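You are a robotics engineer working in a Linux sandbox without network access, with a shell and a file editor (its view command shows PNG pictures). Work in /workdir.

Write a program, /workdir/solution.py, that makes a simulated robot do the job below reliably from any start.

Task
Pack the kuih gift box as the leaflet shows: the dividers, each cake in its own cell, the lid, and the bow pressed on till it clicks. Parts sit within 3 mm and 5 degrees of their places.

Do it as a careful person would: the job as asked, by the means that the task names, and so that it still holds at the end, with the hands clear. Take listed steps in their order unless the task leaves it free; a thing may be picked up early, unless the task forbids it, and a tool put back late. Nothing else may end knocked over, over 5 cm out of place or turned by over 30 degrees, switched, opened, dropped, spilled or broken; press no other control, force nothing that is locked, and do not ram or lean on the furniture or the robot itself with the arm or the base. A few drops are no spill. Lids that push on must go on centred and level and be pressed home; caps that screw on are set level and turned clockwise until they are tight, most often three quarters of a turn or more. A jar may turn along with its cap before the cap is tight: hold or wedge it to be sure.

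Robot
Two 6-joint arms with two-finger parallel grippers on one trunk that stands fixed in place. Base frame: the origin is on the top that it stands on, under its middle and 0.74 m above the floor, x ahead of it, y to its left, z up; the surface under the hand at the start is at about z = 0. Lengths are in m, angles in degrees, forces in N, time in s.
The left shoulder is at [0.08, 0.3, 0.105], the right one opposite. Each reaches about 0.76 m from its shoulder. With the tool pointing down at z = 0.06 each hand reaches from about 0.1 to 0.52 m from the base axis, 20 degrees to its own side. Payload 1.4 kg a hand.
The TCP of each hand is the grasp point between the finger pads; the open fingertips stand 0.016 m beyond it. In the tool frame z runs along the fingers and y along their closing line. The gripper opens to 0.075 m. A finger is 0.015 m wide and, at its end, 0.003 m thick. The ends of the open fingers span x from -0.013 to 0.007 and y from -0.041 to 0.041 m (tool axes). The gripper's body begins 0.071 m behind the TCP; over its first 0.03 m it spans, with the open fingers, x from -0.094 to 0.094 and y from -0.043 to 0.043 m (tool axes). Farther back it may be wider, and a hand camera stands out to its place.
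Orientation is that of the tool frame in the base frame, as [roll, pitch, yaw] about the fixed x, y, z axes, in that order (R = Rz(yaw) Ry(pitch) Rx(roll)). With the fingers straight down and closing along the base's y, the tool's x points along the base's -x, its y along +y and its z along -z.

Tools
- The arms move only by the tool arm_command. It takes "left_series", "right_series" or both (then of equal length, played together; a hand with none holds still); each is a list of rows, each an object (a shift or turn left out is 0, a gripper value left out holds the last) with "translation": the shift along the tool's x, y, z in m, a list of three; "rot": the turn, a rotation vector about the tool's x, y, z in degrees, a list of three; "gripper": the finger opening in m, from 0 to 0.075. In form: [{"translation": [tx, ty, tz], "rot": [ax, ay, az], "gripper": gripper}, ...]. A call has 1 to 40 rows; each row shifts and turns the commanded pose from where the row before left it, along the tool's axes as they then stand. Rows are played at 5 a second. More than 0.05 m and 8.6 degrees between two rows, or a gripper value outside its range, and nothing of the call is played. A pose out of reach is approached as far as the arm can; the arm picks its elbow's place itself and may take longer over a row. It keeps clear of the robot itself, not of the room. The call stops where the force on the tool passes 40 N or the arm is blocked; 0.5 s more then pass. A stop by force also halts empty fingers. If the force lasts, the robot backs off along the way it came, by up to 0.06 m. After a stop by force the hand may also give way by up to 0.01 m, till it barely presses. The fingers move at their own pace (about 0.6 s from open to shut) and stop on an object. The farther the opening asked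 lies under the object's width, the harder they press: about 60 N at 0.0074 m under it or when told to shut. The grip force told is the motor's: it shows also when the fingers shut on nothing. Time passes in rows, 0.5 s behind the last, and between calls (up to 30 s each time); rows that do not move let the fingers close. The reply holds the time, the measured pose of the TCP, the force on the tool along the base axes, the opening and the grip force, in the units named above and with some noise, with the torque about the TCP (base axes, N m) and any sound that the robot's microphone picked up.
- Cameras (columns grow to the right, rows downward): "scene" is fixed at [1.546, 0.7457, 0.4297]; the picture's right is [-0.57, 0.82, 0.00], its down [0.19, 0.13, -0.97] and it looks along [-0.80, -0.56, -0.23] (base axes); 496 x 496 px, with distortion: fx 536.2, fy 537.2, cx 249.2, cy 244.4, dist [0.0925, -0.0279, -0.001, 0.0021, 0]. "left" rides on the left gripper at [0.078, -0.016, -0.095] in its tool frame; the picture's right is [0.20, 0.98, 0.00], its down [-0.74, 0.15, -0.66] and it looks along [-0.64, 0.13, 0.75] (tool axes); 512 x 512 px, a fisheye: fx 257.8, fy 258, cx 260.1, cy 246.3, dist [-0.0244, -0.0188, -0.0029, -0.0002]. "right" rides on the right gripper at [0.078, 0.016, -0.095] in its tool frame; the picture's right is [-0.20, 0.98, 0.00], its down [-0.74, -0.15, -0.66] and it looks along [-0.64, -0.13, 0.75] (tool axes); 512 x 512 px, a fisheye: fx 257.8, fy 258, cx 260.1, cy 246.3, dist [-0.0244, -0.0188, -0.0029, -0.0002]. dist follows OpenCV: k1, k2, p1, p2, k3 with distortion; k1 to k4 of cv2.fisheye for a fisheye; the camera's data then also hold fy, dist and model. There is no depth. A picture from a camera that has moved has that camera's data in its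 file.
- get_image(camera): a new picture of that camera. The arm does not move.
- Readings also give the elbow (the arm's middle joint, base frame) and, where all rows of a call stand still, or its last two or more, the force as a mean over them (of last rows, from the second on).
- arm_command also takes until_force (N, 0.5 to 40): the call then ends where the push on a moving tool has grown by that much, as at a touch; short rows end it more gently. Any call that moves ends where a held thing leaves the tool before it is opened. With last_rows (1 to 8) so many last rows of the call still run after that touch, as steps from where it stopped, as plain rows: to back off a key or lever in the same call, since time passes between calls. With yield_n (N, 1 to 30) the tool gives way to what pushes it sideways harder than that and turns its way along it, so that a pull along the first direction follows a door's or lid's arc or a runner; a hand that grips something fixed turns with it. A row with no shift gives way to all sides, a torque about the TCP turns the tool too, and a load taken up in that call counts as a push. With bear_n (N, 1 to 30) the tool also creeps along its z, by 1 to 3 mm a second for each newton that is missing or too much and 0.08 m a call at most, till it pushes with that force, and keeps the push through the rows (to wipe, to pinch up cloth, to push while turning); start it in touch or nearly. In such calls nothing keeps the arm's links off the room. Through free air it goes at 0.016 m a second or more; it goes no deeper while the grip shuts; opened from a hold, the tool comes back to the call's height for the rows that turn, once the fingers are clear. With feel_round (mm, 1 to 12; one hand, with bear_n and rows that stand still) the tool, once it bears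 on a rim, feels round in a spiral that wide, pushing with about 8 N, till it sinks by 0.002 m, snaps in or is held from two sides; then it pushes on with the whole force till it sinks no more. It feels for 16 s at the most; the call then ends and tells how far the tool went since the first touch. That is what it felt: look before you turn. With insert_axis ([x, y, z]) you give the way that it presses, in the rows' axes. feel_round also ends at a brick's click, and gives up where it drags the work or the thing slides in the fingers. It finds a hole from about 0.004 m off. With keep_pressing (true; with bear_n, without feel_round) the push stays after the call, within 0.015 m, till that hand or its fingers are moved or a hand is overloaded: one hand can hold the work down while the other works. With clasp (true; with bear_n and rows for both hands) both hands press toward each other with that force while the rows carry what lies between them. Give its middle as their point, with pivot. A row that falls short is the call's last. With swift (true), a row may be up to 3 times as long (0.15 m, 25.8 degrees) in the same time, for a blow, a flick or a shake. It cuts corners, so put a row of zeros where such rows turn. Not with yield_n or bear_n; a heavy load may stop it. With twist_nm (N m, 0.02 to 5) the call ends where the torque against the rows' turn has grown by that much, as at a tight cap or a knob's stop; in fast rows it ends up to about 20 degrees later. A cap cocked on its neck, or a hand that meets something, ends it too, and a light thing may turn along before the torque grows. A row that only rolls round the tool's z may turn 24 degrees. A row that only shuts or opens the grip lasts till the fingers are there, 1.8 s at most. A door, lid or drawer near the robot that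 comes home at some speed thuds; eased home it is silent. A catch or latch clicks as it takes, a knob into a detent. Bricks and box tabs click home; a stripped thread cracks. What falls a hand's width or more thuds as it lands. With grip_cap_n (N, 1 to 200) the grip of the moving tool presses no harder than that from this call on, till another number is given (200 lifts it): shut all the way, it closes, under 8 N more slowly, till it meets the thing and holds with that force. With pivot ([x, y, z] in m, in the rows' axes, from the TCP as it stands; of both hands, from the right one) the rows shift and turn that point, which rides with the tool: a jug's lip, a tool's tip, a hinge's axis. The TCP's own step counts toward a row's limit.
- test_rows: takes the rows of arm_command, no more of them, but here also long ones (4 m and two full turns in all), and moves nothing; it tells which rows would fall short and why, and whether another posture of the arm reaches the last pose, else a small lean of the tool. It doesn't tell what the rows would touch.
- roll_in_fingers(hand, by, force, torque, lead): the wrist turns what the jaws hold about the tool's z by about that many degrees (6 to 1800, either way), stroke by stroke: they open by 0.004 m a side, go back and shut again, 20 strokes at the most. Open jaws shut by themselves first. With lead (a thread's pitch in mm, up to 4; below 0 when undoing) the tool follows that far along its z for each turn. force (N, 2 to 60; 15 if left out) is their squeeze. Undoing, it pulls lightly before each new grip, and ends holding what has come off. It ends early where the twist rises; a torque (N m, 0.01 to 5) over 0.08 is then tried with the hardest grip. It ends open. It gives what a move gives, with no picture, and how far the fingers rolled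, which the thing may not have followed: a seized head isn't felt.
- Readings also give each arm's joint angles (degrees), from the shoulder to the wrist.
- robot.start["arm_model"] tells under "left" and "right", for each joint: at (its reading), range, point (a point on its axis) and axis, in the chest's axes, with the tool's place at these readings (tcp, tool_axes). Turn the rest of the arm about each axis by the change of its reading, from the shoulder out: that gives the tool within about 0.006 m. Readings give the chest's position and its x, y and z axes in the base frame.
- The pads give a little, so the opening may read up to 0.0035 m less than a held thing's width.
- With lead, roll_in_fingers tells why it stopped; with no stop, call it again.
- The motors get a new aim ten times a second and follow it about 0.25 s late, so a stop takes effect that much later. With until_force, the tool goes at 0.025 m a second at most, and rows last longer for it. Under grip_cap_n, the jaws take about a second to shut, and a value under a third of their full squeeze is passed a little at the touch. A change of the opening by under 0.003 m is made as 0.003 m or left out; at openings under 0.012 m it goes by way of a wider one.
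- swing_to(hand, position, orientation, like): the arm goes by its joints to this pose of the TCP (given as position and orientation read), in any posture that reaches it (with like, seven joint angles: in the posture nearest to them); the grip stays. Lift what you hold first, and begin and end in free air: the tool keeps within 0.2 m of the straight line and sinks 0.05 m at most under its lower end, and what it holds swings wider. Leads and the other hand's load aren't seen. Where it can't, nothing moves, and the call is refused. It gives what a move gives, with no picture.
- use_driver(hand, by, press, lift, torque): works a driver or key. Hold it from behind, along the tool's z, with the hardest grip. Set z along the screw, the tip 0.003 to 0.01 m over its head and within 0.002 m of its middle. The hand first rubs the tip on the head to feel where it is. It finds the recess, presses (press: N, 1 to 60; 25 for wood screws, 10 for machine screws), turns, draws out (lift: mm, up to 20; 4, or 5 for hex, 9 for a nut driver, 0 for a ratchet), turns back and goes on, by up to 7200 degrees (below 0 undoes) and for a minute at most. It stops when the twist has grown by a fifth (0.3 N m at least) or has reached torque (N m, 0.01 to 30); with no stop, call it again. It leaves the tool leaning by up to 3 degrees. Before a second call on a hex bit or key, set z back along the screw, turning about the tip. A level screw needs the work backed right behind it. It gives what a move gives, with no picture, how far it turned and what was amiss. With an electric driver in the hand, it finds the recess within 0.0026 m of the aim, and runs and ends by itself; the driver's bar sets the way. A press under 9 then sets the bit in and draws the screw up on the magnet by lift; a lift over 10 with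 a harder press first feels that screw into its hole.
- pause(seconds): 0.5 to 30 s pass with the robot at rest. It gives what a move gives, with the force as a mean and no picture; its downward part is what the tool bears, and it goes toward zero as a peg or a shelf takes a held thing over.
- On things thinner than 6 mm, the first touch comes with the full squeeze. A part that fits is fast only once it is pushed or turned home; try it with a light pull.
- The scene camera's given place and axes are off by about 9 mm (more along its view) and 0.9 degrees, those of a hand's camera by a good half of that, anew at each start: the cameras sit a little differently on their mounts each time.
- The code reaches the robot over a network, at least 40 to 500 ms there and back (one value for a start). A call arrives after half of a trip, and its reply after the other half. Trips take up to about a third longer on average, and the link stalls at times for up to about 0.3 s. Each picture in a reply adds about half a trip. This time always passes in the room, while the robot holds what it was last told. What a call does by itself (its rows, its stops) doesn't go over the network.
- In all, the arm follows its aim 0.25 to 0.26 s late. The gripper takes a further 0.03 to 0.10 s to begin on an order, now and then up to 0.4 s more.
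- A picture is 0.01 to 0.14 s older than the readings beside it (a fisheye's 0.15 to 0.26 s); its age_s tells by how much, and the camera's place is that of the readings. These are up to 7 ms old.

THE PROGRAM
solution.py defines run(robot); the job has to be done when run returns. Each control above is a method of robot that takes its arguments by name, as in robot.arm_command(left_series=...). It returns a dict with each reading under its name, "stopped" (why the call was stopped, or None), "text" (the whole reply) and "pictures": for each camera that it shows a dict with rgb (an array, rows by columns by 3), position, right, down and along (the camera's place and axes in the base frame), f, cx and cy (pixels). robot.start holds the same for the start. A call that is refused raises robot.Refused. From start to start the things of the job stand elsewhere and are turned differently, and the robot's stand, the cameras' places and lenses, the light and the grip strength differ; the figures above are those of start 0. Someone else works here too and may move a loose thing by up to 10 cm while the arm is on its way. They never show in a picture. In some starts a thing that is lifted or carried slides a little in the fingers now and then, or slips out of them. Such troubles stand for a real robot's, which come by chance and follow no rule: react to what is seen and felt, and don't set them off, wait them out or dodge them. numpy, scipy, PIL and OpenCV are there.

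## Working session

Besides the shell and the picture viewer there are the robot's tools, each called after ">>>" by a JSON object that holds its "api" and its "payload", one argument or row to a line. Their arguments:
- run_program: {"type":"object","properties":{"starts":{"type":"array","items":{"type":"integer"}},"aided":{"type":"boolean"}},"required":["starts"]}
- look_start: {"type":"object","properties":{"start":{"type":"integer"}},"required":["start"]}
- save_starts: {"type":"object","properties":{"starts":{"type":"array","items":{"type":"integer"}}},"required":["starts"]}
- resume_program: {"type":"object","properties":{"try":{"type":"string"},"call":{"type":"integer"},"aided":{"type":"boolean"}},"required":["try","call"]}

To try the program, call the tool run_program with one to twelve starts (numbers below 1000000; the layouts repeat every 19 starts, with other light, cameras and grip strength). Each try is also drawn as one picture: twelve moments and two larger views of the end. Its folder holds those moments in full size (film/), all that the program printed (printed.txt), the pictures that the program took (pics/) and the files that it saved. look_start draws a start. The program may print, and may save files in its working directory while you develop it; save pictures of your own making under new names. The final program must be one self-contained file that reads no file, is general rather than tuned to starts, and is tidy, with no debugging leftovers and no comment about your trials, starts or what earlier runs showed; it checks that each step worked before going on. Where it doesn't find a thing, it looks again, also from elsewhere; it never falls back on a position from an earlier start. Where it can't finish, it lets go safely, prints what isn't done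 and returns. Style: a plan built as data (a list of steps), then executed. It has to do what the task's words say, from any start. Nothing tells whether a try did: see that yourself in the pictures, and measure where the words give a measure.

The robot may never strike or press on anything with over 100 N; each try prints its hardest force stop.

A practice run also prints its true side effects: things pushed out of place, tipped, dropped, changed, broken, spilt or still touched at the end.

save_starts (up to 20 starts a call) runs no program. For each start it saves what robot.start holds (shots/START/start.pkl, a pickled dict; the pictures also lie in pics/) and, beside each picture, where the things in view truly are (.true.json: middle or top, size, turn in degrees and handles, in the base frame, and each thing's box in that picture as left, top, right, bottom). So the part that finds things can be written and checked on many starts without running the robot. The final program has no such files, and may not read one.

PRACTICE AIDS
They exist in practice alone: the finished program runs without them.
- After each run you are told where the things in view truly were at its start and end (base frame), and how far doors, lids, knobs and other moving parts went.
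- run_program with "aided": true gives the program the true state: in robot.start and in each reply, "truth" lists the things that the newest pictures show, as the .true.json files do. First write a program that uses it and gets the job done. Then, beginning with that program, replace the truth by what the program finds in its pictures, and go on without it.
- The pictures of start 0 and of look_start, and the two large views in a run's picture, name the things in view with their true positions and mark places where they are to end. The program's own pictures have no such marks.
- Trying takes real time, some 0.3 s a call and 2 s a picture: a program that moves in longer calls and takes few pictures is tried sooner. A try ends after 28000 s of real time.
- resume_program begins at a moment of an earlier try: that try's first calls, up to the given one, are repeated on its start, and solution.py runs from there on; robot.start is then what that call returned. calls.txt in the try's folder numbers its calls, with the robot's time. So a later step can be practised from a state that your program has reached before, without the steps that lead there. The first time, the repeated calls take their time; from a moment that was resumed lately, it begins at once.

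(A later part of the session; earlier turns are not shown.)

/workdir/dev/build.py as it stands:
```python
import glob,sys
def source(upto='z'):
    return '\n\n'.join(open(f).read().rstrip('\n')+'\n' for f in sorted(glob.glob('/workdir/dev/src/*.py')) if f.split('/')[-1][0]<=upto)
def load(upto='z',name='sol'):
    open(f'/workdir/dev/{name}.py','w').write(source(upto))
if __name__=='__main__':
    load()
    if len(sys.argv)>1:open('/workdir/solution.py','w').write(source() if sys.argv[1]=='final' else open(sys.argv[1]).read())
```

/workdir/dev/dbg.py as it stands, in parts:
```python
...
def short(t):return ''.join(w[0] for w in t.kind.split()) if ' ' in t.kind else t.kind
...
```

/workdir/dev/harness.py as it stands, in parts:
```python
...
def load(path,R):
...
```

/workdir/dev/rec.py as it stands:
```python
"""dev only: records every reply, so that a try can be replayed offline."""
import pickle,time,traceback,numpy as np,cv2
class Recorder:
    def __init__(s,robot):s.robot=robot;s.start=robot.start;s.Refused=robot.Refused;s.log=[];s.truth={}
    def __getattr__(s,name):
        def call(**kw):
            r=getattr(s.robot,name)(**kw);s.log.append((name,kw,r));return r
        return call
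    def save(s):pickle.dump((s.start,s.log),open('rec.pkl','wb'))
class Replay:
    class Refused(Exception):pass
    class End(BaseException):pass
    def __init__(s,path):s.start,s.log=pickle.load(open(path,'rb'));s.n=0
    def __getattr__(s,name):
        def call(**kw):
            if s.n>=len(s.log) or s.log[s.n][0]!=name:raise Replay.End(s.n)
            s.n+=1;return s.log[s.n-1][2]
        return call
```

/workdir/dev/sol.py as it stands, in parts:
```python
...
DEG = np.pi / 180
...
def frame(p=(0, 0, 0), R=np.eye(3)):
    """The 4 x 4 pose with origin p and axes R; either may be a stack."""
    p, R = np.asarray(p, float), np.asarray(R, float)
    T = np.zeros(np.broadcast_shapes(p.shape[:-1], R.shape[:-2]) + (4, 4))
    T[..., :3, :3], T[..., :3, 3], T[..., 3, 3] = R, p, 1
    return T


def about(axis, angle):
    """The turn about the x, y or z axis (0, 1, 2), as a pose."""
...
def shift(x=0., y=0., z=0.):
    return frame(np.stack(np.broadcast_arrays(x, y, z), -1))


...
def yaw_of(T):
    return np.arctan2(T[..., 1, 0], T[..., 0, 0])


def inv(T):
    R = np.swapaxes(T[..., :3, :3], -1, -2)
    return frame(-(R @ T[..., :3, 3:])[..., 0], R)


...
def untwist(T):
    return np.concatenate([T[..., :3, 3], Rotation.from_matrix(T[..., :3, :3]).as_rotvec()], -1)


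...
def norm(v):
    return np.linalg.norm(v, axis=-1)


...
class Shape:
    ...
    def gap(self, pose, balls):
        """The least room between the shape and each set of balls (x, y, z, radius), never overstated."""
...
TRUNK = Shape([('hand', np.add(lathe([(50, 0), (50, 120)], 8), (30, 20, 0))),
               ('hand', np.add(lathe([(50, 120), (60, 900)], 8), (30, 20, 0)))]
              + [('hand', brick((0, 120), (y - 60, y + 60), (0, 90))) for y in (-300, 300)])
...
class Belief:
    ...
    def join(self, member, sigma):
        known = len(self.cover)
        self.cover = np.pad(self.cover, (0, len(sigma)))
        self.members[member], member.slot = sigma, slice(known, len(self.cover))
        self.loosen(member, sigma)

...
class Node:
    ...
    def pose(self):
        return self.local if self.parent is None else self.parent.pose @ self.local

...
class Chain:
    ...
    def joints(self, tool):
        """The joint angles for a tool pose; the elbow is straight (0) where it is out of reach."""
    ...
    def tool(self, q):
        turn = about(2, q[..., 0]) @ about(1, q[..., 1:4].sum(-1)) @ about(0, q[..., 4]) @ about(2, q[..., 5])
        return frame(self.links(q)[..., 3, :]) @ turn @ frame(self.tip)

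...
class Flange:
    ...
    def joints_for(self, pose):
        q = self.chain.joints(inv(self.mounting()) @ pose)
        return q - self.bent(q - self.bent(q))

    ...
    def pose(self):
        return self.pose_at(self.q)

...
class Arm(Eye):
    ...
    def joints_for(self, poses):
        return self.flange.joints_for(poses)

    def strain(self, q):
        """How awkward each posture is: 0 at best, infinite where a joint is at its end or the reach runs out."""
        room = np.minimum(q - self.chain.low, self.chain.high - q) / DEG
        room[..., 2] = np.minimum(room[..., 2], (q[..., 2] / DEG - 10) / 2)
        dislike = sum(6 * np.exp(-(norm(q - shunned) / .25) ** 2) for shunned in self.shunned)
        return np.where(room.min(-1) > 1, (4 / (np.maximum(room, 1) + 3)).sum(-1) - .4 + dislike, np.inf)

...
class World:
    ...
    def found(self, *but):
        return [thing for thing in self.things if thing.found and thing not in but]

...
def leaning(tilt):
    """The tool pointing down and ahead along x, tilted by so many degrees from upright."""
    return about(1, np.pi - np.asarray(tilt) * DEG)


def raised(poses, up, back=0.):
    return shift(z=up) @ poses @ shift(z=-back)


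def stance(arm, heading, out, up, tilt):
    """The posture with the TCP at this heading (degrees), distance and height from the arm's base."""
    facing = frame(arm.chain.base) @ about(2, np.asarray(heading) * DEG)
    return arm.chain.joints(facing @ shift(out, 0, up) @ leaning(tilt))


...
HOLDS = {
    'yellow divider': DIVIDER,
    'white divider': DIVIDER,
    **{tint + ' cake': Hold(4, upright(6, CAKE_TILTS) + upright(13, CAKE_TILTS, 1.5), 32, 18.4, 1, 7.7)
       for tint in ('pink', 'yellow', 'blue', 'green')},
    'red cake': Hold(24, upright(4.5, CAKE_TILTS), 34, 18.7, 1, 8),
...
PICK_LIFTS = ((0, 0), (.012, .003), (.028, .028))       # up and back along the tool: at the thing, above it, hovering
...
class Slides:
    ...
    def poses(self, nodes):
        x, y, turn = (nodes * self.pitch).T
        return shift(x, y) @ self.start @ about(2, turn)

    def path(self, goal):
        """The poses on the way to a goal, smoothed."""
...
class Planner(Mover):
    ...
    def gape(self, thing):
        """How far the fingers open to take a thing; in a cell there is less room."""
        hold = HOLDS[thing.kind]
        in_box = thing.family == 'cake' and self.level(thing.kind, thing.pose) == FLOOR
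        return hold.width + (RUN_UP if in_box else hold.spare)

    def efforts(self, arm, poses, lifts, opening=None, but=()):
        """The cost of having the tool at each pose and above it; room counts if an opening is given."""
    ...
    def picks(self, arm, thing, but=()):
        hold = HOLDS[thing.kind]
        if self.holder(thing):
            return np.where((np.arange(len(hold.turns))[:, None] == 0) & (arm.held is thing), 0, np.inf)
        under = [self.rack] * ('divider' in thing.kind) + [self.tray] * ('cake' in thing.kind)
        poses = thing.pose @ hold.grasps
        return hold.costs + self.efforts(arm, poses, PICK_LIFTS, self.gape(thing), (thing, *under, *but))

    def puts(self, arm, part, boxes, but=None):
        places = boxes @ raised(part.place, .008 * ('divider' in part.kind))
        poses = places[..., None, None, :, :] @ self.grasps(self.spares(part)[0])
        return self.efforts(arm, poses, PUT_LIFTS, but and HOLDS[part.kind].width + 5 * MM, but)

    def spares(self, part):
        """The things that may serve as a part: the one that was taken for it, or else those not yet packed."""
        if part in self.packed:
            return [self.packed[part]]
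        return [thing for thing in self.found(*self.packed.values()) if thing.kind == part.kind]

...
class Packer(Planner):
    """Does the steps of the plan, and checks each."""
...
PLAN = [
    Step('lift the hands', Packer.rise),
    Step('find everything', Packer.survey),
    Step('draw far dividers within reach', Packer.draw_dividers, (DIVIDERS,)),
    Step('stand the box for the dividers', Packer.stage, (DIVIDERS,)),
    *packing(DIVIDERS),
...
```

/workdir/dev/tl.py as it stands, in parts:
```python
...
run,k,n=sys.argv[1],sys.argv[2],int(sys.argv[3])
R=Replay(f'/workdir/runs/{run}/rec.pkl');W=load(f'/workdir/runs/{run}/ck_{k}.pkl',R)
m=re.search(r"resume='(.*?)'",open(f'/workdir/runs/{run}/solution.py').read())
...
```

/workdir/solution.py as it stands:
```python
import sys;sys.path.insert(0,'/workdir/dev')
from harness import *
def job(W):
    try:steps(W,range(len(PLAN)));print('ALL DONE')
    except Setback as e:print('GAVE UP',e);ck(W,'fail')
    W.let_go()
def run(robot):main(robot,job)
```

>>> {"api": "run_program", "payload": {
  "starts": [116,117,118,119,120,121],
  "aided": true
}}

```text
start 116: the program ran to its end; ended at 341 s after 110 calls; force stops 0; side effects: none; picture: runs/082_start116/film.png
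truly, at the start (base frame, m): gift box middle [0.315, -0.266, 0.019], turned -40.0 degrees; yellow divider middle [0.115, -0.179, 0.017], turned -11.0 degrees; yellow divider middle [0.121, -0.148, 0.017], turned -11.0 degrees; white divider middle [0.127, -0.117, 0.017], turned -11.0 degrees; white divider middle [0.133, -0.085, 0.017], turned -11.0 degrees; yellow tapioca cake middle [0.552, -0.418, 0.018], turned -82.0 degrees; pink layer cake middle [0.473, -0.369, 0.018], turned -75.0 degrees; blue rice cake middle [0.567, -0.482, 0.018], turned -79.0 degrees; green rice cake middle [0.537, -0.354, 0.018], turned -72.0 degrees; red bean cake middle [0.503, -0.497, 0.017], turned -76.0 degrees; green rice cake middle [0.601, -0.339, 0.018], turned -80.0 degrees; blue rice cake middle [0.632, -0.467, 0.018], turned -73.0 degrees; pink layer cake middle [0.488, -0.433, 0.018], turned -77.0 degrees; yellow tapioca cake middle [0.617, -0.403, 0.018], turned -81.0 degrees; clear lid middle [0.317, 0.087, 0.016], turned 71.0 degrees; ribbon bow middle [0.456, -0.083, 0.018], turned 63.0 degrees
truly, at the end (base frame, m): gift box middle [0.315, -0.266, 0.019], turned -40.0 degrees; yellow divider middle [0.115, -0.18, 0.017], turned -11.0 degrees; yellow divider middle [0.296, -0.289, 0.017], turned -39.0 degrees; white divider middle [0.127, -0.117, 0.017], turned -11.0 degrees; white divider middle [0.133, -0.085, 0.017], turned -11.0 degrees; yellow tapioca cake middle [0.552, -0.418, 0.018], turned -82.0 degrees; pink layer cake middle [0.473, -0.369, 0.018], turned -75.0 degrees; blue rice cake middle [0.567, -0.482, 0.018], turned -79.0 degrees; green rice cake middle [0.537, -0.354, 0.018], turned -72.0 degrees; red bean cake middle [0.503, -0.497, 0.017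], turned -76.0 degrees; green rice cake middle [0.601, -0.339, 0.018], turned -80.0 degrees; blue rice cake middle [0.632, -0.467, 0.018], turned -73.0 degrees; pink layer cake middle [0.488, -0.433, 0.018], turned -77.0 degrees; yellow tapioca cake middle [0.617, -0.403, 0.018], turned -81.0 degrees; clear lid middle [0.317, 0.087, 0.016], turned 71.0 degrees; ribbon bow middle [0.456, -0.083, 0.018], turned 63.0 degrees
RESURVEY [np.float64(0.78), np.float64(0.87)] [-1.5  1.   3. ] [ 0.2 -0.6 -0.6]
RESURVEY [np.float64(0.77), np.float64(0.89)] [-1.4  1.3  3.2] [ 0.7 -0.8 -0.5]
Setback: there is no way to take the yellow divider to its place
Setback: there is no way to take the yellow divider to its place
Setback: there is no way to take the yellow divider to its place
Setback: there is no way to take the yellow divider to its place
Setback: there is no way to take the yellow divider to its place
Setback: there is no way to take the yellow divider to its place
Setback: there is no way to take the yellow divider to its place
GAVE UP too many setbacks
real 423s cpu 152s looks 47 calls 110

start 117: the program ran to its end; ended at 628 s after 293 calls; force stops 0; side effects: none; picture: runs/082_start117/film.png
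truly, at the start (base frame, m): gift box middle [0.501, 0.19, 0.019], turned 25.0 degrees; yellow divider middle [0.781, 0.166, 0.017], turned 157.0 degrees; yellow divider middle [0.769, 0.137, 0.017], turned 157.0 degrees; white divider middle [0.756, 0.108, 0.017], turned 157.0 degrees; white divider middle [0.744, 0.078, 0.017], turned 157.0 degrees; yellow tapioca cake middle [0.206, -0.059, 0.018], turned 162.0 degrees; pink layer cake middle [0.285, -0.009, 0.018], turned 169.0 degrees; blue rice cake middle [0.142, -0.045, 0.018], turned 165.0 degrees; green rice cake middle [0.271, -0.074, 0.018], turned 172.0 degrees; red bean cake middle [0.156, 0.02, 0.017], turned 168.0 degrees; green rice cake middle [0.256, -0.138, 0.018], turned 164.0 degrees; blue rice cake middle [0.127, -0.109, 0.018], turned 171.0 degrees; pink layer cake middle [0.221, 0.005, 0.018], turned 167.0 degrees; yellow tapioca cake middle [0.192, -0.123, 0.018], turned 163.0 degrees; clear lid middle [0.763, -0.149, 0.016], turned 166.0 degrees; ribbon bow middle [0.555, -0.15, 0.018], turned 71.0 degrees
truly, at the end (base frame, m): gift box middle [0.324, 0.2, 0.019], turned 83.0 degrees; yellow divider middle [0.294, 0.203, 0.017], turned -97.0 degrees; yellow divider middle [0.354, 0.196, 0.017], turned -97.0 degrees; white divider middle [0.321, 0.169, 0.017], turned 173.0 degrees; white divider middle [0.328, 0.231, 0.017], turned 173.0 degrees; yellow tapioca cake middle [0.378, 0.135, 0.02], turned -97.0 degrees; pink layer cake middle [0.285, -0.009, 0.018], turned 169.0 degrees; blue rice cake middle [0.375, 0.174, 0.038], turned -114.0 degrees; green rice cake middle [0.271, -0.074, 0.018], turned 172.0 degrees; red bean cake middle [0.156, 0.02, 0.017], turned 168.0 degrees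; green rice cake middle [0.256, -0.138, 0.018], turned 164.0 degrees; blue rice cake middle [0.127, -0.109, 0.018], turned 171.0 degrees; pink layer cake middle [0.393, 0.201, 0.02], turned -114.0 degrees; yellow tapioca cake middle [0.192, -0.123, 0.018], turned 163.0 degrees; clear lid middle [0.689, -0.141, 0.016], turned 170.0 degrees; ribbon bow middle [0.555, -0.15, 0.018], turned 71.0 degrees
Setback: the arm was stopped on its way
Setback: there is no way to take the blue cake to its place
Setback: the blue cake is not where it was
Setback: the blue cake is not seen
Setback: there is no way to take the blue cake to its place
Setback: there is no way to take the blue cake to its place
Setback: there is no way to take the blue cake to its place
GAVE UP too many setbacks
real 760s cpu 151s looks 97 calls 293

start 118: the program ran to its end; ended at 1076 s after 557 calls; force stops 0; side effects: none; picture: runs/082_start118/film.png
truly, at the start (base frame, m): gift box middle [0.51, 0.034, 0.019], turned -16.0 degrees; yellow divider middle [0.769, 0.122, 0.017], turned 162.0 degrees; yellow divider middle [0.759, 0.092, 0.017], turned 162.0 degrees; white divider middle [0.75, 0.061, 0.017], turned 162.0 degrees; white divider middle [0.74, 0.031, 0.017], turned 162.0 degrees; yellow tapioca cake middle [0.218, 0.068, 0.018], turned 175.0 degrees; pink layer cake middle [0.284, 0.134, 0.018], turned -178.0 degrees; blue rice cake middle [0.152, 0.067, 0.018], turned 178.0 degrees; green rice cake middle [0.284, 0.068, 0.018], turned -175.0 degrees; red bean cake middle [0.152, 0.133, 0.017], turned -179.0 degrees; green rice cake middle [0.285, 0.002, 0.018], turned 177.0 degrees; blue rice cake middle [0.153, 0.001, 0.018], turned -176.0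 degrees; pink layer cake middle [0.218, 0.134, 0.018], turned -180.0 degrees; yellow tapioca cake middle [0.219, 0.002, 0.018], turned 176.0 degrees; clear lid middle [0.793, -0.146, 0.016], turned -80.0 degrees; ribbon bow middle [0.292, -0.202, 0.018], turned 3.0 degrees
truly, at the end (base frame, m): gift box middle [0.45, 0.051, 0.019], turned 1.0 degrees; yellow divider middle [0.449, 0.081, 0.017], turned -179.0 degrees; yellow divider middle [0.451, 0.02, 0.017], turned -179.0 degrees; white divider middle [0.42, 0.05, 0.017], turned 91.0 degrees; white divider middle [0.48, 0.051, 0.017], turned 91.0 degrees; yellow tapioca cake middle [0.509, 0.113, 0.02], turned -89.0 degrees; pink layer cake middle [0.448, 0.113, 0.02], turned 91.0 degrees; blue rice cake middle [0.511, -0.009, 0.02], turned 90.0 degrees; green rice cake middle [0.389, 0.05, 0.02], turned -89.0 degrees; red bean cake middle [0.45, 0.051, 0.019], turned 174.0 degrees; green rice cake middle [0.511, 0.053, 0.02], turned -89.0 degrees; blue rice cake middle [0.388, 0.111, 0.02], turned -89.0 degrees; pink layer cake middle [0.45, -0.01, 0.02], turned -179.0 degrees; yellow tapioca cake middle [0.388, -0.011, 0.02], turned 91.0 degrees; clear lid middle [0.449, 0.05, 0.042], turned -89.0 degrees; ribbon bow middle [0.449, 0.05, 0.061], turned 28.0 degrees
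RESURVEY [np.float64(0.81), np.float64(0.68)] [-1.7  1.  -2.4] [-3.4  0.9 -5.4]
Setback: the yellow cake does not sit right
Setback: the bow has not clicked home
ALL DONE
SCORE 15 parts, worst yc 2.1 mm, bc 1 deg | 0.7 0.7 0.7 0.7 0.9 2.1 1.4 1.1 1.1 0.1 0.1 0.9 0.0 1.4 1.4
real 1196s cpu 136s looks 154 calls 556

start 119: the program ran to its end; ended at 984 s after 541 calls; force stops 0; side effects: none; picture: runs/082_start119/film.png
truly, at the start (base frame, m): gift box middle [0.453, 0.124, 0.019], turned 80.0 degrees; yellow divider middle [0.716, 0.062, 0.017], turned 167.0 degrees; yellow divider middle [0.708, 0.031, 0.017], turned 167.0 degrees; white divider middle [0.701, 0.0, 0.017], turned 167.0 degrees; white divider middle [0.693, -0.032, 0.017], turned 167.0 degrees; yellow tapioca cake middle [0.177, 0.004, 0.018], turned 174.0 degrees; pink layer cake middle [0.245, 0.068, 0.018], turned -179.0 degrees; blue rice cake middle [0.111, 0.005, 0.018], turned 177.0 degrees; green rice cake middle [0.243, 0.002, 0.018], turned -176.0 degrees; red bean cake middle [0.113, 0.071, 0.017], turned 180.0 degrees; green rice cake middle [0.241, -0.064, 0.018], turned 176.0 degrees; blue rice cake middle [0.109, -0.061, 0.018], turned -177.0 degrees; pink layer cake middle [0.179, 0.07, 0.018], turned 179.0 degrees; yellow tapioca cake middle [0.175, -0.062, 0.018], turned 175.0 degrees; clear lid middle [0.705, -0.203, 0.016], turned 168.0 degrees; ribbon bow middle [0.242, -0.168, 0.018], turned 123.0 degrees
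truly, at the end (base frame, m): gift box middle [0.388, 0.191, 0.019], turned 126.0 degrees; yellow divider middle [0.371, 0.215, 0.017], turned -144.0 degrees; yellow divider middle [0.406, 0.166, 0.017], turned -144.0 degrees; white divider middle [0.364, 0.173, 0.017], turned 126.0 degrees; white divider middle [0.413, 0.209, 0.017], turned 126.0 degrees; yellow tapioca cake middle [0.374, 0.106, 0.02], turned -144.0 degrees; pink layer cake middle [0.424, 0.142, 0.02], turned -144.0 degrees; blue rice cake middle [0.304, 0.205, 0.02], turned 36.0 degrees; green rice cake middle [0.339, 0.155, 0.02], turned -54.0 degrees; red bean cake middle [0.389, 0.191, 0.019], turned -92.0 degrees; green rice cake middle [0.437, 0.226, 0.02], turned -54.0 degrees; blue rice cake middle [0.473, 0.177, 0.02], turned -54.0 degrees; pink layer cake middle [0.352, 0.241, 0.02], turned -144.0 degrees; yellow tapioca cake middle [0.401, 0.275, 0.02], turned -54.0 degrees; clear lid middle [0.388, 0.192, 0.042], turned -144.0 degrees; ribbon bow middle [0.388, 0.192, 0.061], turned 163.0 degrees
Setback: the green cake does not sit right
Setback: the hand was stopped
Setback: the blue cake is not seen
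ALL DONE
SCORE 15 parts, worst bc 1.3 mm, yd 0 deg | 1.1 0.3 0.7 0.3 0.5 1.3 0.4 0.7 1.3 0.5 0.4 0.9 1.0 1.0 1.0
real 1140s cpu 156s looks 159 calls 540

start 120: the program ran to its end; ended at 188 s after 70 calls; force stops 0; side effects: none; picture: runs/082_start120/film.png
truly, at the start (base frame, m): gift box middle [0.563, -0.124, 0.019], turned -177.0 degrees; yellow divider middle [0.692, 0.124, 0.017], turned 172.0 degrees; yellow divider middle [0.688, 0.093, 0.017], turned 172.0 degrees; white divider middle [0.683, 0.061, 0.017], turned 172.0 degrees; white divider middle [0.678, 0.029, 0.017], turned 172.0 degrees; yellow tapioca cake middle [0.261, 0.004, 0.018], turned 160.0 degrees; pink layer cake middle [0.341, 0.051, 0.018], turned 167.0 degrees; blue rice cake middle [0.197, 0.021, 0.018], turned 163.0 degrees; green rice cake middle [0.324, -0.013, 0.018], turned 170.0 degrees; red bean cake middle [0.214, 0.085, 0.017], turned 166.0 degrees; green rice cake middle [0.307, -0.077, 0.018], turned 162.0 degrees; blue rice cake middle [0.18, -0.043, 0.018], turned 169.0 degrees; pink layer cake middle [0.278, 0.068, 0.018], turned 165.0 degrees; yellow tapioca cake middle [0.244, -0.06, 0.018], turned 161.0 degrees; clear lid middle [0.818, -0.207, 0.016], turned -146.0 degrees; ribbon bow middle [0.4, -0.191, 0.018], turned -79.0 degrees
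truly, at the end (base frame, m): gift box middle [0.525, -0.094, 0.019], turned -178.0 degrees; yellow divider middle [0.692, 0.125, 0.017], turned 171.0 degrees; yellow divider middle [0.688, 0.093, 0.017], turned 171.0 degrees; white divider middle [0.683, 0.061, 0.017], turned 171.0 degrees; white divider middle [0.678, 0.03, 0.017], turned 171.0 degrees; yellow tapioca cake middle [0.261, 0.004, 0.018], turned 160.0 degrees; pink layer cake middle [0.341, 0.051, 0.018], turned 167.0 degrees; blue rice cake middle [0.197, 0.021, 0.018], turned 163.0 degrees; green rice cake middle [0.324, -0.013, 0.018], turned 170.0 degrees; red bean cake middle [0.214, 0.085, 0.017], turned 166.0 degrees; green rice cake middle [0.307, -0.077, 0.018], turned 162.0 degrees; blue rice cake middle [0.18, -0.043, 0.018], turned 169.0 degrees; pink layer cake middle [0.278, 0.068, 0.018], turned 165.0 degrees; yellow tapioca cake middle [0.244, -0.06, 0.018], turned 161.0 degrees; clear lid middle [0.818, -0.207, 0.016], turned -146.0 degrees; ribbon bow middle [0.4, -0.191, 0.018], turned -79.0 degrees
Setback: the box is not where it was
Setback: the way is out of reach
Setback: the way is out of reach
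Setback: the way is out of reach
Setback: the way is out of reach
Setback: the way is out of reach
Setback: the way is out of reach
Setback: the way is out of reach
GAVE UP too many setbacks
real 223s cpu 50s looks 19 calls 70

start 121: the program ran to its end; ended at 689 s after 384 calls; force stops 0; side effects: none; picture: runs/082_start121/film.png
truly, at the start (base frame, m): gift box middle [0.341, 0.253, 0.019], turned -55.0 degrees; yellow divider middle [0.498, 0.481, 0.017], turned -157.0 degrees; yellow divider middle [0.51, 0.451, 0.017], turned -157.0 degrees; white divider middle [0.523, 0.422, 0.017], turned -157.0 degrees; white divider middle [0.535, 0.392, 0.017], turned -157.0 degrees; yellow tapioca cake middle [0.248, -0.094, 0.018], turned -162.0 degrees; pink layer cake middle [0.283, -0.008, 0.018], turned -155.0 degrees; blue rice cake middle [0.188, -0.12, 0.018], turned -159.0 degrees; green rice cake middle [0.309, -0.068, 0.018], turned -152.0 degrees; red bean cake middle [0.162, -0.06, 0.017], turned -156.0 degrees; green rice cake middle [0.335, -0.129, 0.018], turned -160.0 degrees; blue rice cake middle [0.214, -0.181, 0.018], turned -153.0 degrees; pink layer cake middle [0.222, -0.034, 0.018], turned -157.0 degrees; yellow tapioca cake middle [0.274, -0.155, 0.018], turned -161.0 degrees; clear lid middle [0.756, 0.37, 0.016], turned 139.0 degrees; ribbon bow middle [0.538, 0.072, 0.018], turned -31.0 degrees
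truly, at the end (base frame, m): gift box middle [0.342, 0.253, 0.019], turned -55.0 degrees; yellow divider middle [0.36, 0.228, 0.017], turned -145.0 degrees; yellow divider middle [0.325, 0.277, 0.017], turned -145.0 degrees; white divider middle [0.318, 0.235, 0.017], turned 125.0 degrees; white divider middle [0.367, 0.27, 0.017], turned 125.0 degrees; yellow tapioca cake middle [0.327, 0.168, 0.02], turned -145.0 degrees; pink layer cake middle [0.377, 0.204, 0.02], turned -145.0 degrees; blue rice cake middle [0.427, 0.238, 0.02], turned -55.0 degrees; green rice cake middle [0.293, 0.218, 0.02], turned -55.0 degrees; red bean cake middle [0.342, 0.252, 0.019], turned -85.0 degrees; green rice cake middle [0.391, 0.287, 0.02], turned -55.0 degrees; blue rice cake middle [0.258, 0.267, 0.02], turned -55.0 degrees; pink layer cake middle [0.307, 0.302, 0.02], turned -145.0 degrees; yellow tapioca cake middle [0.356, 0.337, 0.02], turned -55.0 degrees; clear lid middle [0.343, 0.252, 0.042], turned 125.0 degrees; ribbon bow middle [0.343, 0.252, 0.061], turned -15.0 degrees
ALL DONE
SCORE 15 parts, worst cl 1.4 mm, yd 0 deg | 0.5 1.1 1.1 0.5 0.0 1.4 1.0 1.0 0.0 1.4 1.0 1.4 1.0 1.4 1.4
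real 809s cpu 79s looks 117 calls 383
```

```bash
cd /workdir/dev; grep -v "^ \|^look" ../runs/082_start116/log.txt | cut -c1-150 | head -34; echo; grep -v "^ \|^look" ../runs/082_start120/log.txt | cut -c1-200 | head -24
```

```text
CK 0 0
STEP lift the hands
CK 1 2
STEP find everything
RESURVEY [np.float64(0.78), np.float64(0.87)] [-1.5  1.   3. ] [ 0.2 -0.6 -0.6]
RESURVEY [np.float64(0.77), np.float64(0.89)] [-1.4  1.3  3.2] [ 0.7 -0.8 -0.5]
CK 2 62
STEP draw far dividers within reach
TUGS 1 [0. 0. 0. 0.] 
STAND 4 None 3s
TUGS 0 [0. 0. 0. 0.] 
CK 3 62
STEP stand the box for the dividers
STAND 4 None 3s
CK 4 62
STEP put in the yellow divider of picture 2
WAY yellow divider right 0.5 tilt 0 at [-10.    0.   26.5]
SITS yellow divider True [-0.  -0.2  1.2] 0.3 0.0
CK 5 85
STEP put in the yellow divider of picture 2
WAY yellow divider None
STAND 3 None 15s
WAY yellow divider None
SETBACK there is no way to take the yellow divider to its place
WAY yellow divider None
STAND 3 None 14s
WAY yellow divider None
SETBACK there is no way to take the yellow divider to its place
WAY yellow divider None
STAND 3 None 14s
WAY yellow divider None
SETBACK there is no way to take the yellow divider to its place
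WAY yellow divider None
STAND 3 None 14s

CK 0 0
STEP lift the hands
CK 1 2
STEP find everything
CK 2 22
STEP draw far dividers within reach
TUGS 1 [ 0.   0.2  0.  10.9] 
STAND 4 right [ 567.1 -124. ] -177 -> [531.1 -88. ] -177 rel 0 13s
SETBACK the box is not where it was
TUGS 1 [ 0.   0.   0.  10.3] 
STAND 4 right [ 536.9 -121.5] -177 -> [524.9 -85.5] -177 rel 0 14s
TUGS 0 [ 0.   0.   0.  10.2] 
CK 3 36
STEP stand the box for the dividers
STAND 4 None 10s
CK 4 36
STEP put in the yellow divider of picture 2
WAY yellow divider left 2.2 tilt 50 at [51.9 -0.  26.9]
SETBACK the way is out of reach
SETBACK the way is out of reach
SETBACK the way is out of reach
SETBACK the way is out of reach
SETBACK the way is out of reach
SETBACK the way is out of reach
```

```bash
cd /workdir/dev; sed -n 215,365p src/i_ways.py
```

```text
        for _, arm, poses in sorted(choices, key=lambda choice: choice[0]):
            q = arm.joints_for(np.r_[poses, [raised(poses[-1], *PICK_LIFTS[-1])]])
            riding = thing, thing.parent, *self.contents(thing, thing.parent or thing)
            room = self.room(arm, q, gape, (*riding, *but), alone=True)
            if np.isfinite(arm.strain(q)).all() and room.min() > (6 * MM if thing is self.box else MM):
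                return Haul(arm, thing, gape, path, poses, {thing: path[-1]})

    def beyond(self, points, reach):
        """How far past a reach each point lies from the arm that is nearer to it."""
        return np.maximum(np.min([norm((points - arm.chain.base)[..., :2]) for arm in self.arms], 0) - reach, 0)

    def too_far(self, dividers):
        """How much nearer a divider at each pose has to come for an easy grip; told by where the wrist would be."""
        return self.beyond(apply(dividers, [(-.205, 0, 0), (.205, 0, 0)]), .472).min(-1)

    def swing(self, but):
        """The rack's pose that has its dividers best in reach; it stays so near its place that it may be left there."""
        rack, plan = self.rack, self.floor_plan(self.rack, *but)
        aside, turn = np.array(brick(np.linspace(-.03, .03, 7), np.linspace(-22, 22, 9) * DEG, [0])).T[:2]
        poses = np.r_[[rack.pose], (rack.pose if rack.home is None else rack.home) @ flat(0, aside, turn)]
        worst = self.too_far(poses[:, None] @ np.array([divider.local for divider in self.contents(rack)])).max(-1)
        fuss = np.array([apart(rack.pose, pose) @ [.1, .02] for pose in poses]) + .01 * (np.arange(len(poses)) > 0)
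        rooms = footing(plan, rack, poses)
        costs = np.maximum(worst - DRAW + .015, 0) + fuss
        return poses[np.where(rooms >= min(rooms[0], 4 * MM), costs, np.inf).argmin()]

    def drawn_out(self, divider, rack):
        """Where a divider is best drawn to along its slot, with the rack at this pose."""
        start = rack @ divider.local
        lack = self.too_far(start)
        ends = start @ shift(np.array([-1, 1]) * min(lack + .01, DRAW) - divider.local[0, 3])
        end = ends[self.too_far(ends).argmin()]
        return start if lack < .02 or self.too_far(end) > lack - .012 else end

    def tugs(self, *but):
        """The hauls that bring far dividers within reach along their slots; the first also swings the rack."""
        rack, hauls, after, marks = self.rack, [], {}, np.linspace(0, 1, 6)
        goal = self.swing(but) if self.contents(rack) else None
        for divider in sorted(self.contents(rack), key=lambda divider: self.too_far(divider.pose)):
            with supposing(after):
                end = self.drawn_out(divider, goal)
                swung = between(rack.pose, goal, marks) @ divider.local
                path = np.r_[swung, between(swung[-1], end, marks[1:])]
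                haul = apart(divider.pose, end) @ [1, .1] > .01 and self.drag(divider, path, *but)
            if haul:
                haul.after = {rack: goal, divider: inv(goal) @ end}
                hauls, after = hauls + [haul], after | haul.after
        return hauls

    def touches(self, but):
        """For each arm: the tool poses with a fingertip on the lid, their costs and their sides of its middle."""
        spots, touches = apply(self.lid.pose, np.array(LID_BEARINGS) * MM), []
        tilts, yaws = np.arange(30, 73, 6), np.arange(-30, 31, 10)[:, None, None]
        for arm, roll in itertools.product(self.arms, (-1, 1)):
            headings = np.arctan2(*(spots - arm.chain.base).T[1::-1]) + yaws * DEG
            poses = (frame(spots) @ about(2, headings) @ side_tip(tilts, roll)[:, None]).reshape(-1, 4, 4)
            costs = self.efforts(arm, raised(poses, 6 * MM), PICK_LIFTS, SPLAY, but) + poses[:, 2, 2] / 3
            sides, able = np.resize(unit((spots - self.lid.pose[:3, 3])[:, :2]), (len(poses), 2)), costs < 1.8
            touches += [(arm, poses[able], costs[able], sides[able])] * int(able.any())
        return touches

    def rub(self, touches, path, *but):
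        """The best haul that draws the lid along a path, trailing behind a fingertip; or None."""
        moves, but, least, best = path @ inv(path[0]), (self.lid, *but), 3.5, None
        for arm, starts, efforts, sides in touches:
            askew = 4 * (1 - sides @ unit(moves[-1, :2, 3]))
            some = np.argsort(efforts + askew + self.efforts(arm, moves[-1] @ starts, PICK_LIFTS))[:40]
            poses = moves[:, None] @ starts[some]
            efforts = np.maximum(efforts[some], self.efforts(arm, poses[-1], PICK_LIFTS, SPLAY, but))
            efforts += askew[some] + self.efforts(arm, poses[::3], PICK_LIFTS[:1], SPLAY, but).max(0)
            if efforts.min() < least:
                least = efforts.min()
                best = Haul(arm, self.lid, SPLAY, path, poses[:, efforts.argmin()], {self.lid: path[-1]})
        return best

    def lid_lack(self, poses):
        """How much nearer the lid has to come for an easy grip on its stud."""
        return self.beyond(poses[..., :3, 3], .6)

    def lid_haul(self, *but):
        """The best haul that brings the lid within reach or nearer to it, or None; things in but are no obstacle."""
        but = [*but, *self.contents(*but)]
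        slides, touches = Slides(self.lid, self.floor_plan(self.lid, *but)), self.touches(but)
        goals = slides.poses(slides.nodes[slides.goals])
        costs = self.lid_lack(goals) + .1 * slides.lengths[slides.goals]
        for _ in range(40):
            k = costs.argmin()
            if costs[k] > self.lid_lack(self.lid.pose) - .01:
                return None
            haul = self.rub(touches, slides.path(slides.goals[k]), *but)
            if haul:
                return haul
            costs[norm((goals - goals[k])[:, :3, 3]) < .02] = np.inf

    def poke(self, point):
        """The best arm and tool pose to press on a point from above."""
        tilts, choices = np.arange(0, 50, 5), []
        for arm in self.arms:
            poses = frame(point) @ about(2, np.arctan2(*(point - arm.chain.base)[1::-1])) @ fingertip(tilts)
            costs = self.efforts(arm, poses, ((-.01, 0), (.04, 0))) + tilts / 30 + norm(arm.pose[:3, 3] - point)
            choices.append((costs.min(), arm, poses[costs.argmin()]))
        return min(choices, key=lambda choice: choice[0])[1:]

    def ease(self, parts):
        """What these parts cost on average with the box where it stands; it weighs most that the first can go in."""
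        costs = [[way.cost if way else 20 for way in (self.way(part, [thing]) for thing in self.spares(part))]
                 for part in parts]
        return shares(parts) @ [np.mean(each) for each in costs] + 40 * (min(costs[0]) >= 20)

    def guess_ease(self, parts, poses):
        """The same for the box at each of many poses, going by the reach alone."""
        total = np.zeros(len(poses))
        for part, share in zip(parts, shares(parts)):
            costs = np.full((len(self.spares(part)), len(poses)), 20.)
            for arm in self.arms:
                picks = np.array([self.picks(arm, thing, (self.box,)).min(0) for thing in self.spares(part)])
                if np.isfinite(picks).any():
                    costs = np.minimum(costs, (picks[:, None] + self.puts(arm, part, poses).min(1)).min(-1))
            total += share * costs.mean(0)
        return total

    def stand(self, parts, hauls=()):
        """The haul to a better stand for the box, clear of other hauls, and the turn of its axes there; or None."""
        box, after = self.box, {thing: place for haul in hauls for thing, place in haul.after.items()}
        swept = np.concatenate([haul.sweep() for haul in hauls] + [[(0, 0, 9, 0)]])
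        with supposing(after):
            now = self.ease(parts) if box.bulk.gap(box.pose, swept) > 5 * MM else np.inf
        if now < 2:
            return None
        slides = Slides(box, self.floor_plan(box), 12)
        column, row, turn = slides.nodes[slides.goals].T
        goals = slides.goals[((column + row) % 2 == 0) & (turn % 2 == 0)]
        goals = goals[footing(self.floor_plan(box, balls=swept), box, slides.poses(slides.nodes[goals])) > .011]
        labels = np.array([0] if self.contents(box) else [0, np.pi / 2])
        goals, labels = np.repeat(goals, len(labels)), np.tile(labels, len(goals))
        poses, fuss = slides.poses(slides.nodes[goals]) @ about(2, labels), .5 + slides.lengths[goals] * .7
        with supposing(after):
            rough = fuss + self.guess_ease(parts, poses)
        best = None
        for tried in range(60):
            if not rough.min(initial=np.inf) < now - .1 or best and tried > 14:
                break
            k = rough.argmin()
            alike = (norm((poses - poses[k])[:, :3, 3]) < .03) & (abs(wrap(yaw_of(poses) - yaw_of(poses[k]))) < .3)
            rough[alike] = np.inf
            with supposing(after | {box: poses[k]}):
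                cost = self.ease(parts) + fuss[k]
            drag = cost < now and self.drag(box, slides.path(goals[k]))
            if drag:
                now, best = cost, (drag, labels[k])
        return best
```

```bash
cd /workdir/dev; cat why.py | head -40; cat > t.py <<'E'
from harness import *
run,k=sys.argv[1:3]
R=Replay(f'/workdir/runs/{run}/rec.pkl');W=load(f'/workdir/runs/{run}/ck_{k}.pkl',R)
part=PLAN[int(k)].details[0]
for t in W.found():
    if t.family!='cake':print(t.kind,t.pose[:3,3]*1e3,'%.0f'%(yaw_of(t.pose)/DEG))
np.set_printoptions(precision=1,suppress=True,linewidth=250)
for t in W.spares(part):
  for arm in W.arms:
    p=W.picks(arm,t).min(0);u=W.puts(arm,part,W.box.pose,(t,)).min(0);p0=W.efforts(arm,t.pose@HOLDS[t.kind].grasps,PICK_LIFTS).min(0)
    print(arm.side,arm.flange.errors[:6]/DEG)
    for n,x in(('pick',p),('reach',p0),('put',u)):print(' ',n,' '.join('%d:%.1f'%(i,c) for i,c in enumerate(x) if np.isfinite(c)))
E
cp t.py wy.py; python3 wy.py 082_start116 5;  grep -h "^WAY.*divider" ../runs/07*_start{21,40}/log.txt
```

```text
import sys
from harness import *
class R0:
    Refused=Exception;n=0
    def __init__(s,run):s.start=pickle.load(open(f'../runs/{run}/rec.pkl','rb'))[0]
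def get(run,k):
    R=Replay(f'../runs/{run}/rec.pkl');return load(f'../runs/{run}/ck_{k}.pkl',R)
if __name__=='__main__':
  for run in sys.argv[1:]:
    W=get(run,'fail');print(run,'box',W.box.pose[:2,3]*1e3,yaw_of(W.box.pose)/DEG)
    for t in W.things:
        if t.family=='divider' and t not in W.packed.values():
            for a in W.arms:
                h=HOLDS[t.kind];e0=W.efforts(a,t.pose@h.grasps,PICK_LIFTS)+h.costs
                if np.isfinite(e0).any():print(' ',t.kind[:3],a.side,'near end %.3f'%min(norm(apply(t.pose,[(x,0,0)])[0,:2]-a.chain.base[:2]) for x in(-.0895,.0895)),'reach',np.isfinite(e0).sum(),'nobox',np.isfinite(W.picks(a,t,(W.box,))).sum(),'all',np.isfinite(W.picks(a,t)).sum())
box [ 316.  -268.5    0.4] 141
tray [ 554.  -420.8    0.3] -166
rack [ 123.5 -139.8    0. ] -9
leaflet [ 698.6 -164.4   -0. ] -128
lid [316.1  84.7   0.2] 161
bow [456.2 -85.4  -0. ] 134
yellow divider [ 115.9 -186.9    5.9] -9
white divider [ 126.4 -121.4    6.1] -9
yellow divider [ 296.6 -292.1    6.4] 141
white divider [131.3 -89.    6. ] -9
left [ 0.8  0.3 -0.2 -1.4  1.9  3.6]
  pick 
  reach 44:1.1 45:1.1 46:1.2 53:0.9 54:0.6 55:0.6 56:0.5 57:0.5 58:0.6 59:0.6
  put 4:1.9 5:1.3 6:2.2 13:1.0 14:0.6 15:0.6 16:0.6 24:0.4 25:0.4 26:0.5 34:0.4 35:0.3 36:0.4 44:0.4 45:0.3 46:0.3 55:0.5 56:0.3 57:0.3 58:0.4 59:0.7
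right [ 0.2  0.6 -0.4  0.6 -0.7 -0.5]
  pick 
  reach 0:0.3 1:0.5 10:0.2 11:0.4 20:0.2 21:0.4 22:1.1 30:0.2 31:0.3 32:0.8 40:0.2 41:0.3 42:0.6 50:0.1 51:0.2 52:0.3 53:0.6
  put 2:2.8 4:1.9 5:1.4 6:2.3 10:0.5 11:0.5 12:0.5 13:0.5 14:0.6 15:0.7 16:0.7 20:0.2 21:0.2 22:0.3 23:0.3 24:0.4 25:0.4 26:0.5 30:0.2 31:0.2 32:0.2 33:0.2 34:0.2 35:0.2 36:0.4 40:0.2 41:0.2 42:0.2 43:0.2 44:0.2 45:0.2 46:0.4 47:1.4 50:0.2 51:0.1 52:0.1 53:0.1 54:0.1 55:0.1 56:0.3 57:0.7
WAY yellow divider right 0.5 tilt 0 at [-10.    0.   26.5]
WAY yellow divider right 1.1 tilt 0 at [-10.    0.   26.5]
WAY white divider right 0.6 tilt 10 at [-11.    0.   27.5]
WAY white divider right 0.6 tilt 10 at [11.  -0.  27.5]
```

View /workdir/runs/082_start116/film.png

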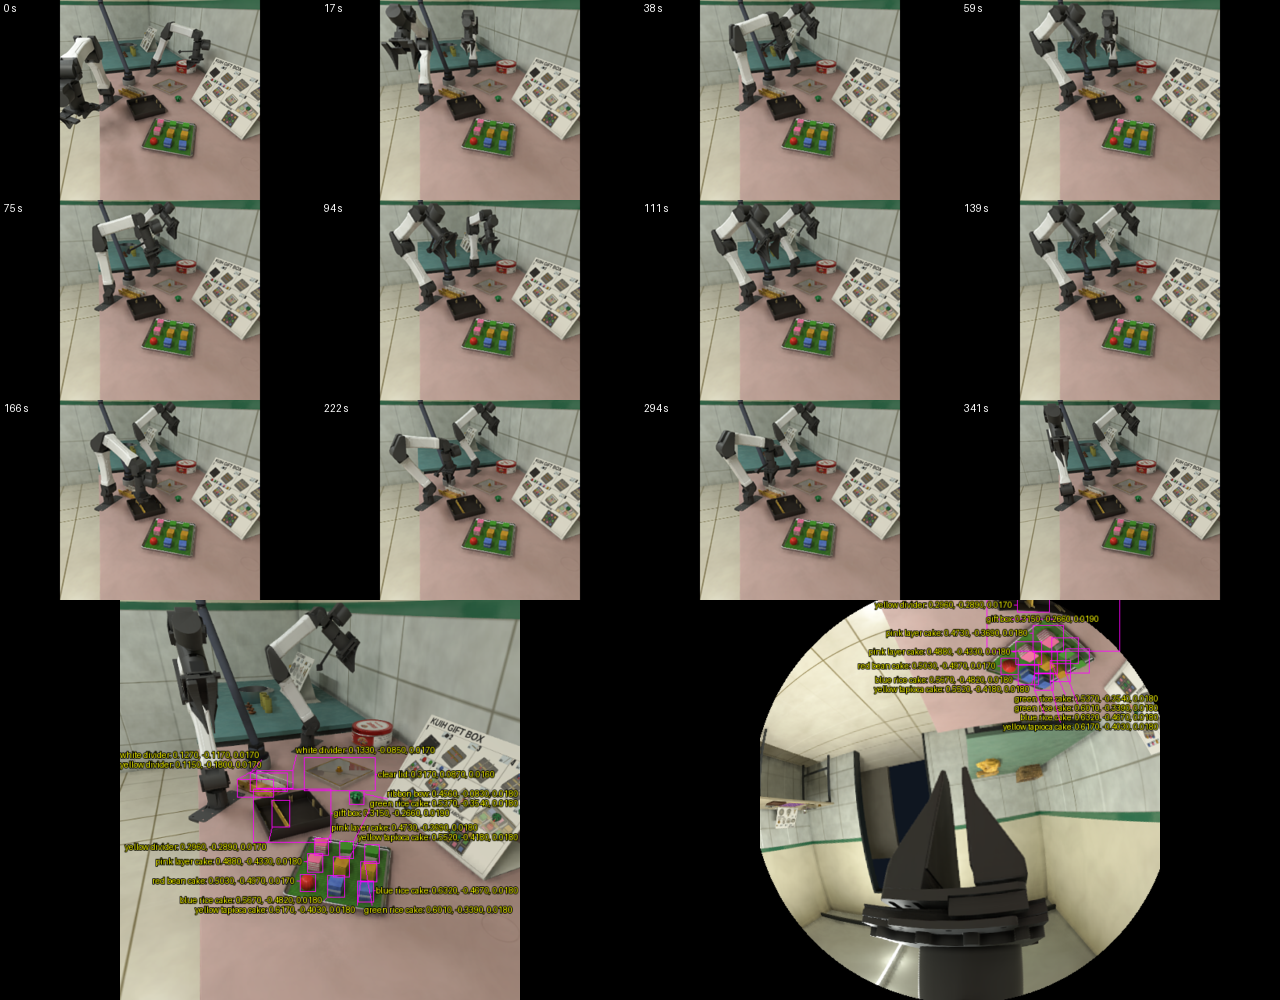

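```bash
cd /workdir/dev; cat > t.py <<'E'
from harness import *
run,k=sys.argv[1:3]
R=Replay(f'/workdir/runs/{run}/rec.pkl');W=load(f'/workdir/runs/{run}/ck_{k}.pkl',R)
part=PLAN[int(k)].details[0]
def parts(arm,q,opening,but):
    balls=arm.balls(q,opening);hand,own=balls[...,:-9,:],balls[...,-9:-6,:];balls=np.delete(balls,-9,-2)
    g=dict(table=(balls[...,2]-balls[...,3]).min(),trunk=TRUNK.gap(np.eye(4),np.delete(balls,[-8,-7],-2)).min(),
      own=(norm(hand[...,:,None,:3]-own[...,None,:,:3])-hand[...,3:]-own[...,None,:,3]).min()-.01)
    for t in W.found(*but):g[dbg.short(t)+str(W.things.index(t))]=t.bulk.gap(t.pose,balls).min()
    return ' '.join('%s:%.0f'%(n,v*1e3) for n,v in sorted(g.items(),key=lambda x:x[1])[:3])
for t in W.spares(part):
  print(t.pose[:3,3]*1e3,yaw_of(t.pose)/DEG)
  for arm in W.arms:
    G=HOLDS[t.kind].grasps;e=W.efforts(arm,t.pose@G,PICK_LIFTS)
    for a,b in zip(*np.nonzero(np.isfinite(e))):
        q=arm.joints_for(np.array([raised(t.pose@G[a,b],*l) for l in PICK_LIFTS]))
        print(arm.side,a,b,'x %.0f tilt %.0f'%(G[a,b][0,3]*1e3,np.arccos(-G[a,b][2,2])/DEG),'%.1f'%e[a,b],parts(arm,q,W.gape(t),(t,W.rack)))
E
cp t.py wr.py; python3 wr.py 082_start116 5; grep "^look" ../runs/082_start116/log.txt | sed -n 28,42p | cut -c1-120
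```

```text
[ 115.9 -186.9    5.9] -9.047573137547552
left 0 44 x -51 tilt 35 1.1 trunk:-98 table:19 wd8:50
left 0 45 x -51 tilt 41 1.1 trunk:-94 table:19 wd8:49
left 0 46 x -52 tilt 46 1.2 trunk:-92 table:19 wd8:49
left 0 53 x -13 tilt 28 0.9 trunk:-87 table:18 wd8:51
left 0 54 x -13 tilt 35 0.6 trunk:-95 table:19 wd8:50
left 0 55 x -13 tilt 41 0.6 trunk:-97 table:19 wd8:49
left 0 56 x -14 tilt 46 0.5 trunk:-96 table:19 wd8:49
left 0 57 x -14 tilt 50 0.5 trunk:-97 table:18 wd8:47
left 0 58 x -14 tilt 53 0.6 trunk:-96 table:11 wd8:46
left 0 59 x -14 tilt 55 0.6 trunk:-96 table:5 wd8:46
right 0 0 x -79 tilt 0 0.3 own:-17 trunk:6 table:17
right 0 1 x -80 tilt 10 0.5 own:-14 trunk:10 table:18
right 0 10 x -72 tilt 0 0.2 own:-16 trunk:6 table:17
right 0 11 x -73 tilt 10 0.4 own:-14 trunk:10 table:18
right 0 20 x -64 tilt 0 0.2 own:-16 trunk:6 table:17
right 0 21 x -65 tilt 10 0.4 own:-15 trunk:10 table:18
right 0 22 x -66 tilt 20 1.1 own:-11 trunk:9 table:18
right 0 30 x -56 tilt 0 0.2 own:-16 trunk:6 table:17
right 0 31 x -57 tilt 10 0.3 own:-15 trunk:10 table:18
right 0 32 x -58 tilt 20 0.8 own:-12 trunk:9 table:18
right 0 40 x -48 tilt 0 0.2 own:-16 trunk:6 table:17
right 0 41 x -49 tilt 10 0.3 own:-16 trunk:10 table:18
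right 0 42 x -50 tilt 20 0.6 own:-13 trunk:9 table:18
right 0 50 x -10 tilt 0 0.1 own:-5 trunk:6 table:17
right 0 51 x -11 tilt 10 0.2 own:-11 trunk:10 table:18
right 0 52 x -12 tilt 20 0.3 own:-15 trunk:9 table:18
right 0 53 x -13 tilt 28 0.6 own:-16 trunk:7 table:18
right 1 10 x 72 tilt 0 1.0 own:-8 trunk:6 table:17
right 1 20 x 64 tilt 0 0.6 own:-11 trunk:6 table:17
right 1 30 x 56 tilt 0 0.5 own:-13 trunk:6 table:17
right 1 40 x 48 tilt 0 0.4 own:-15 trunk:6 table:17
right 1 50 x 10 tilt 0 0.3 own:-17 trunk:6 table:17
right 1 51 x 11 tilt 10 0.5 own:-13 trunk:10 table:18
look 28 right yd:51,81/262/1308/110  
look 29 right yd:62,95/320/2548/110  
look 30 right yd:72,92/230/2303/110  inhand [  -9.    -0.2   25.8   -0.1 -179.1   -0. ]
look 31 right yd:96,96/226/2353/110 box:86,95/1405/13857/135 MISSED rack,pc inhand [  -9.    -0.2   25.6   -0.1 -179.1  
look 32 right yd:90,94/230/2296/110 box:85,94/1345/12917/133 MISSED rack,pc inhand [  -9.1   -0.2   25.4   -0.1 -179.1  
look 33 right yd:91,95/230/2313/109 box:84,96/1370/13077/134 MISSED rack,pc inhand [  -9.2   -0.2   25.3   -0.1 -179.1  
look 34 right yd:50,96/252/1461/110 box:76,94/1610/13953/133 MISSED rack,pc 
look 35 right yd:91,96/454/3048/111  
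look 36 right yd:96,94/408/3361/110  
look 37 right box:87,92/1770/12993/133  
look 38 right yd:95,94/436/3483/110  
look 39 right box:89,88/1680/14636/130  
look 40 right yd:97,96/442/3007/110  
look 41 right box:91,91/1700/13409/128  
look 42 right yd:94,96/378/2310/110  
```

```bash
cd /workdir/dev; cat > xt.py <<'E'
import sys;sys.path.insert(0,'/workdir/dev')
from harness import *
def run(robot):
    W=Packer(robot);arm=W.arms[1];rng=np.random.default_rng(0);out=[]
    while len(out)<260:
        h,r,z,yaw,tilt=rng.uniform([-20,.07,.03,-180,-10],[100,.2,.08,180,40])
        pose=frame(arm.chain.base)@about(2,h*DEG)@shift(r,0,z)@about(2,yaw*DEG)@leaning(tilt)
        q=arm.chain.joints(pose)
        if not np.isfinite(arm.strain(q)):continue
        balls=arm.balls(q,.017);hand,own=balls[:-9],balls[-9:-6]
        G=norm(hand[:,None,:3]-own[None,:,:3])-hand[:,3:]-own[None,:,3]
        trunk=TRUNK.gap(np.eye(4),np.delete(balls,[-9,-8,-7],-2))
        if not -.045<G.min()<.025:continue
        up=arm.chain.tool(np.r_[stance(arm,h,.25,.1,10)[:5],q[5]])
        qs=np.linspace(arm.q,arm.chain.joints(up),6)[1:];poses=np.r_[arm.chain.tool(qs),arm.chain.tool(np.linspace(qs[-1],q,5)[1:])]
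        steps=untwist(inv(np.r_[[arm.aim],poses[:-1]])@poses)
        rows=[dict(translation=s[:3].tolist(),rot=(s[3:]/DEG).tolist(),gripper=.017) for s in steps]
        try:t=robot.test_rows(right_series=rows)['text']
        except robot.Refused as e:t='REF '+str(e)
        out.append((G.min(),np.unravel_index(G.argmin(),G.shape),len(hand),trunk,t,q))
    pickle.dump(out,open('own.pkl','wb'))
E
python3 build.py xt.py
```

```text
(no output)
```

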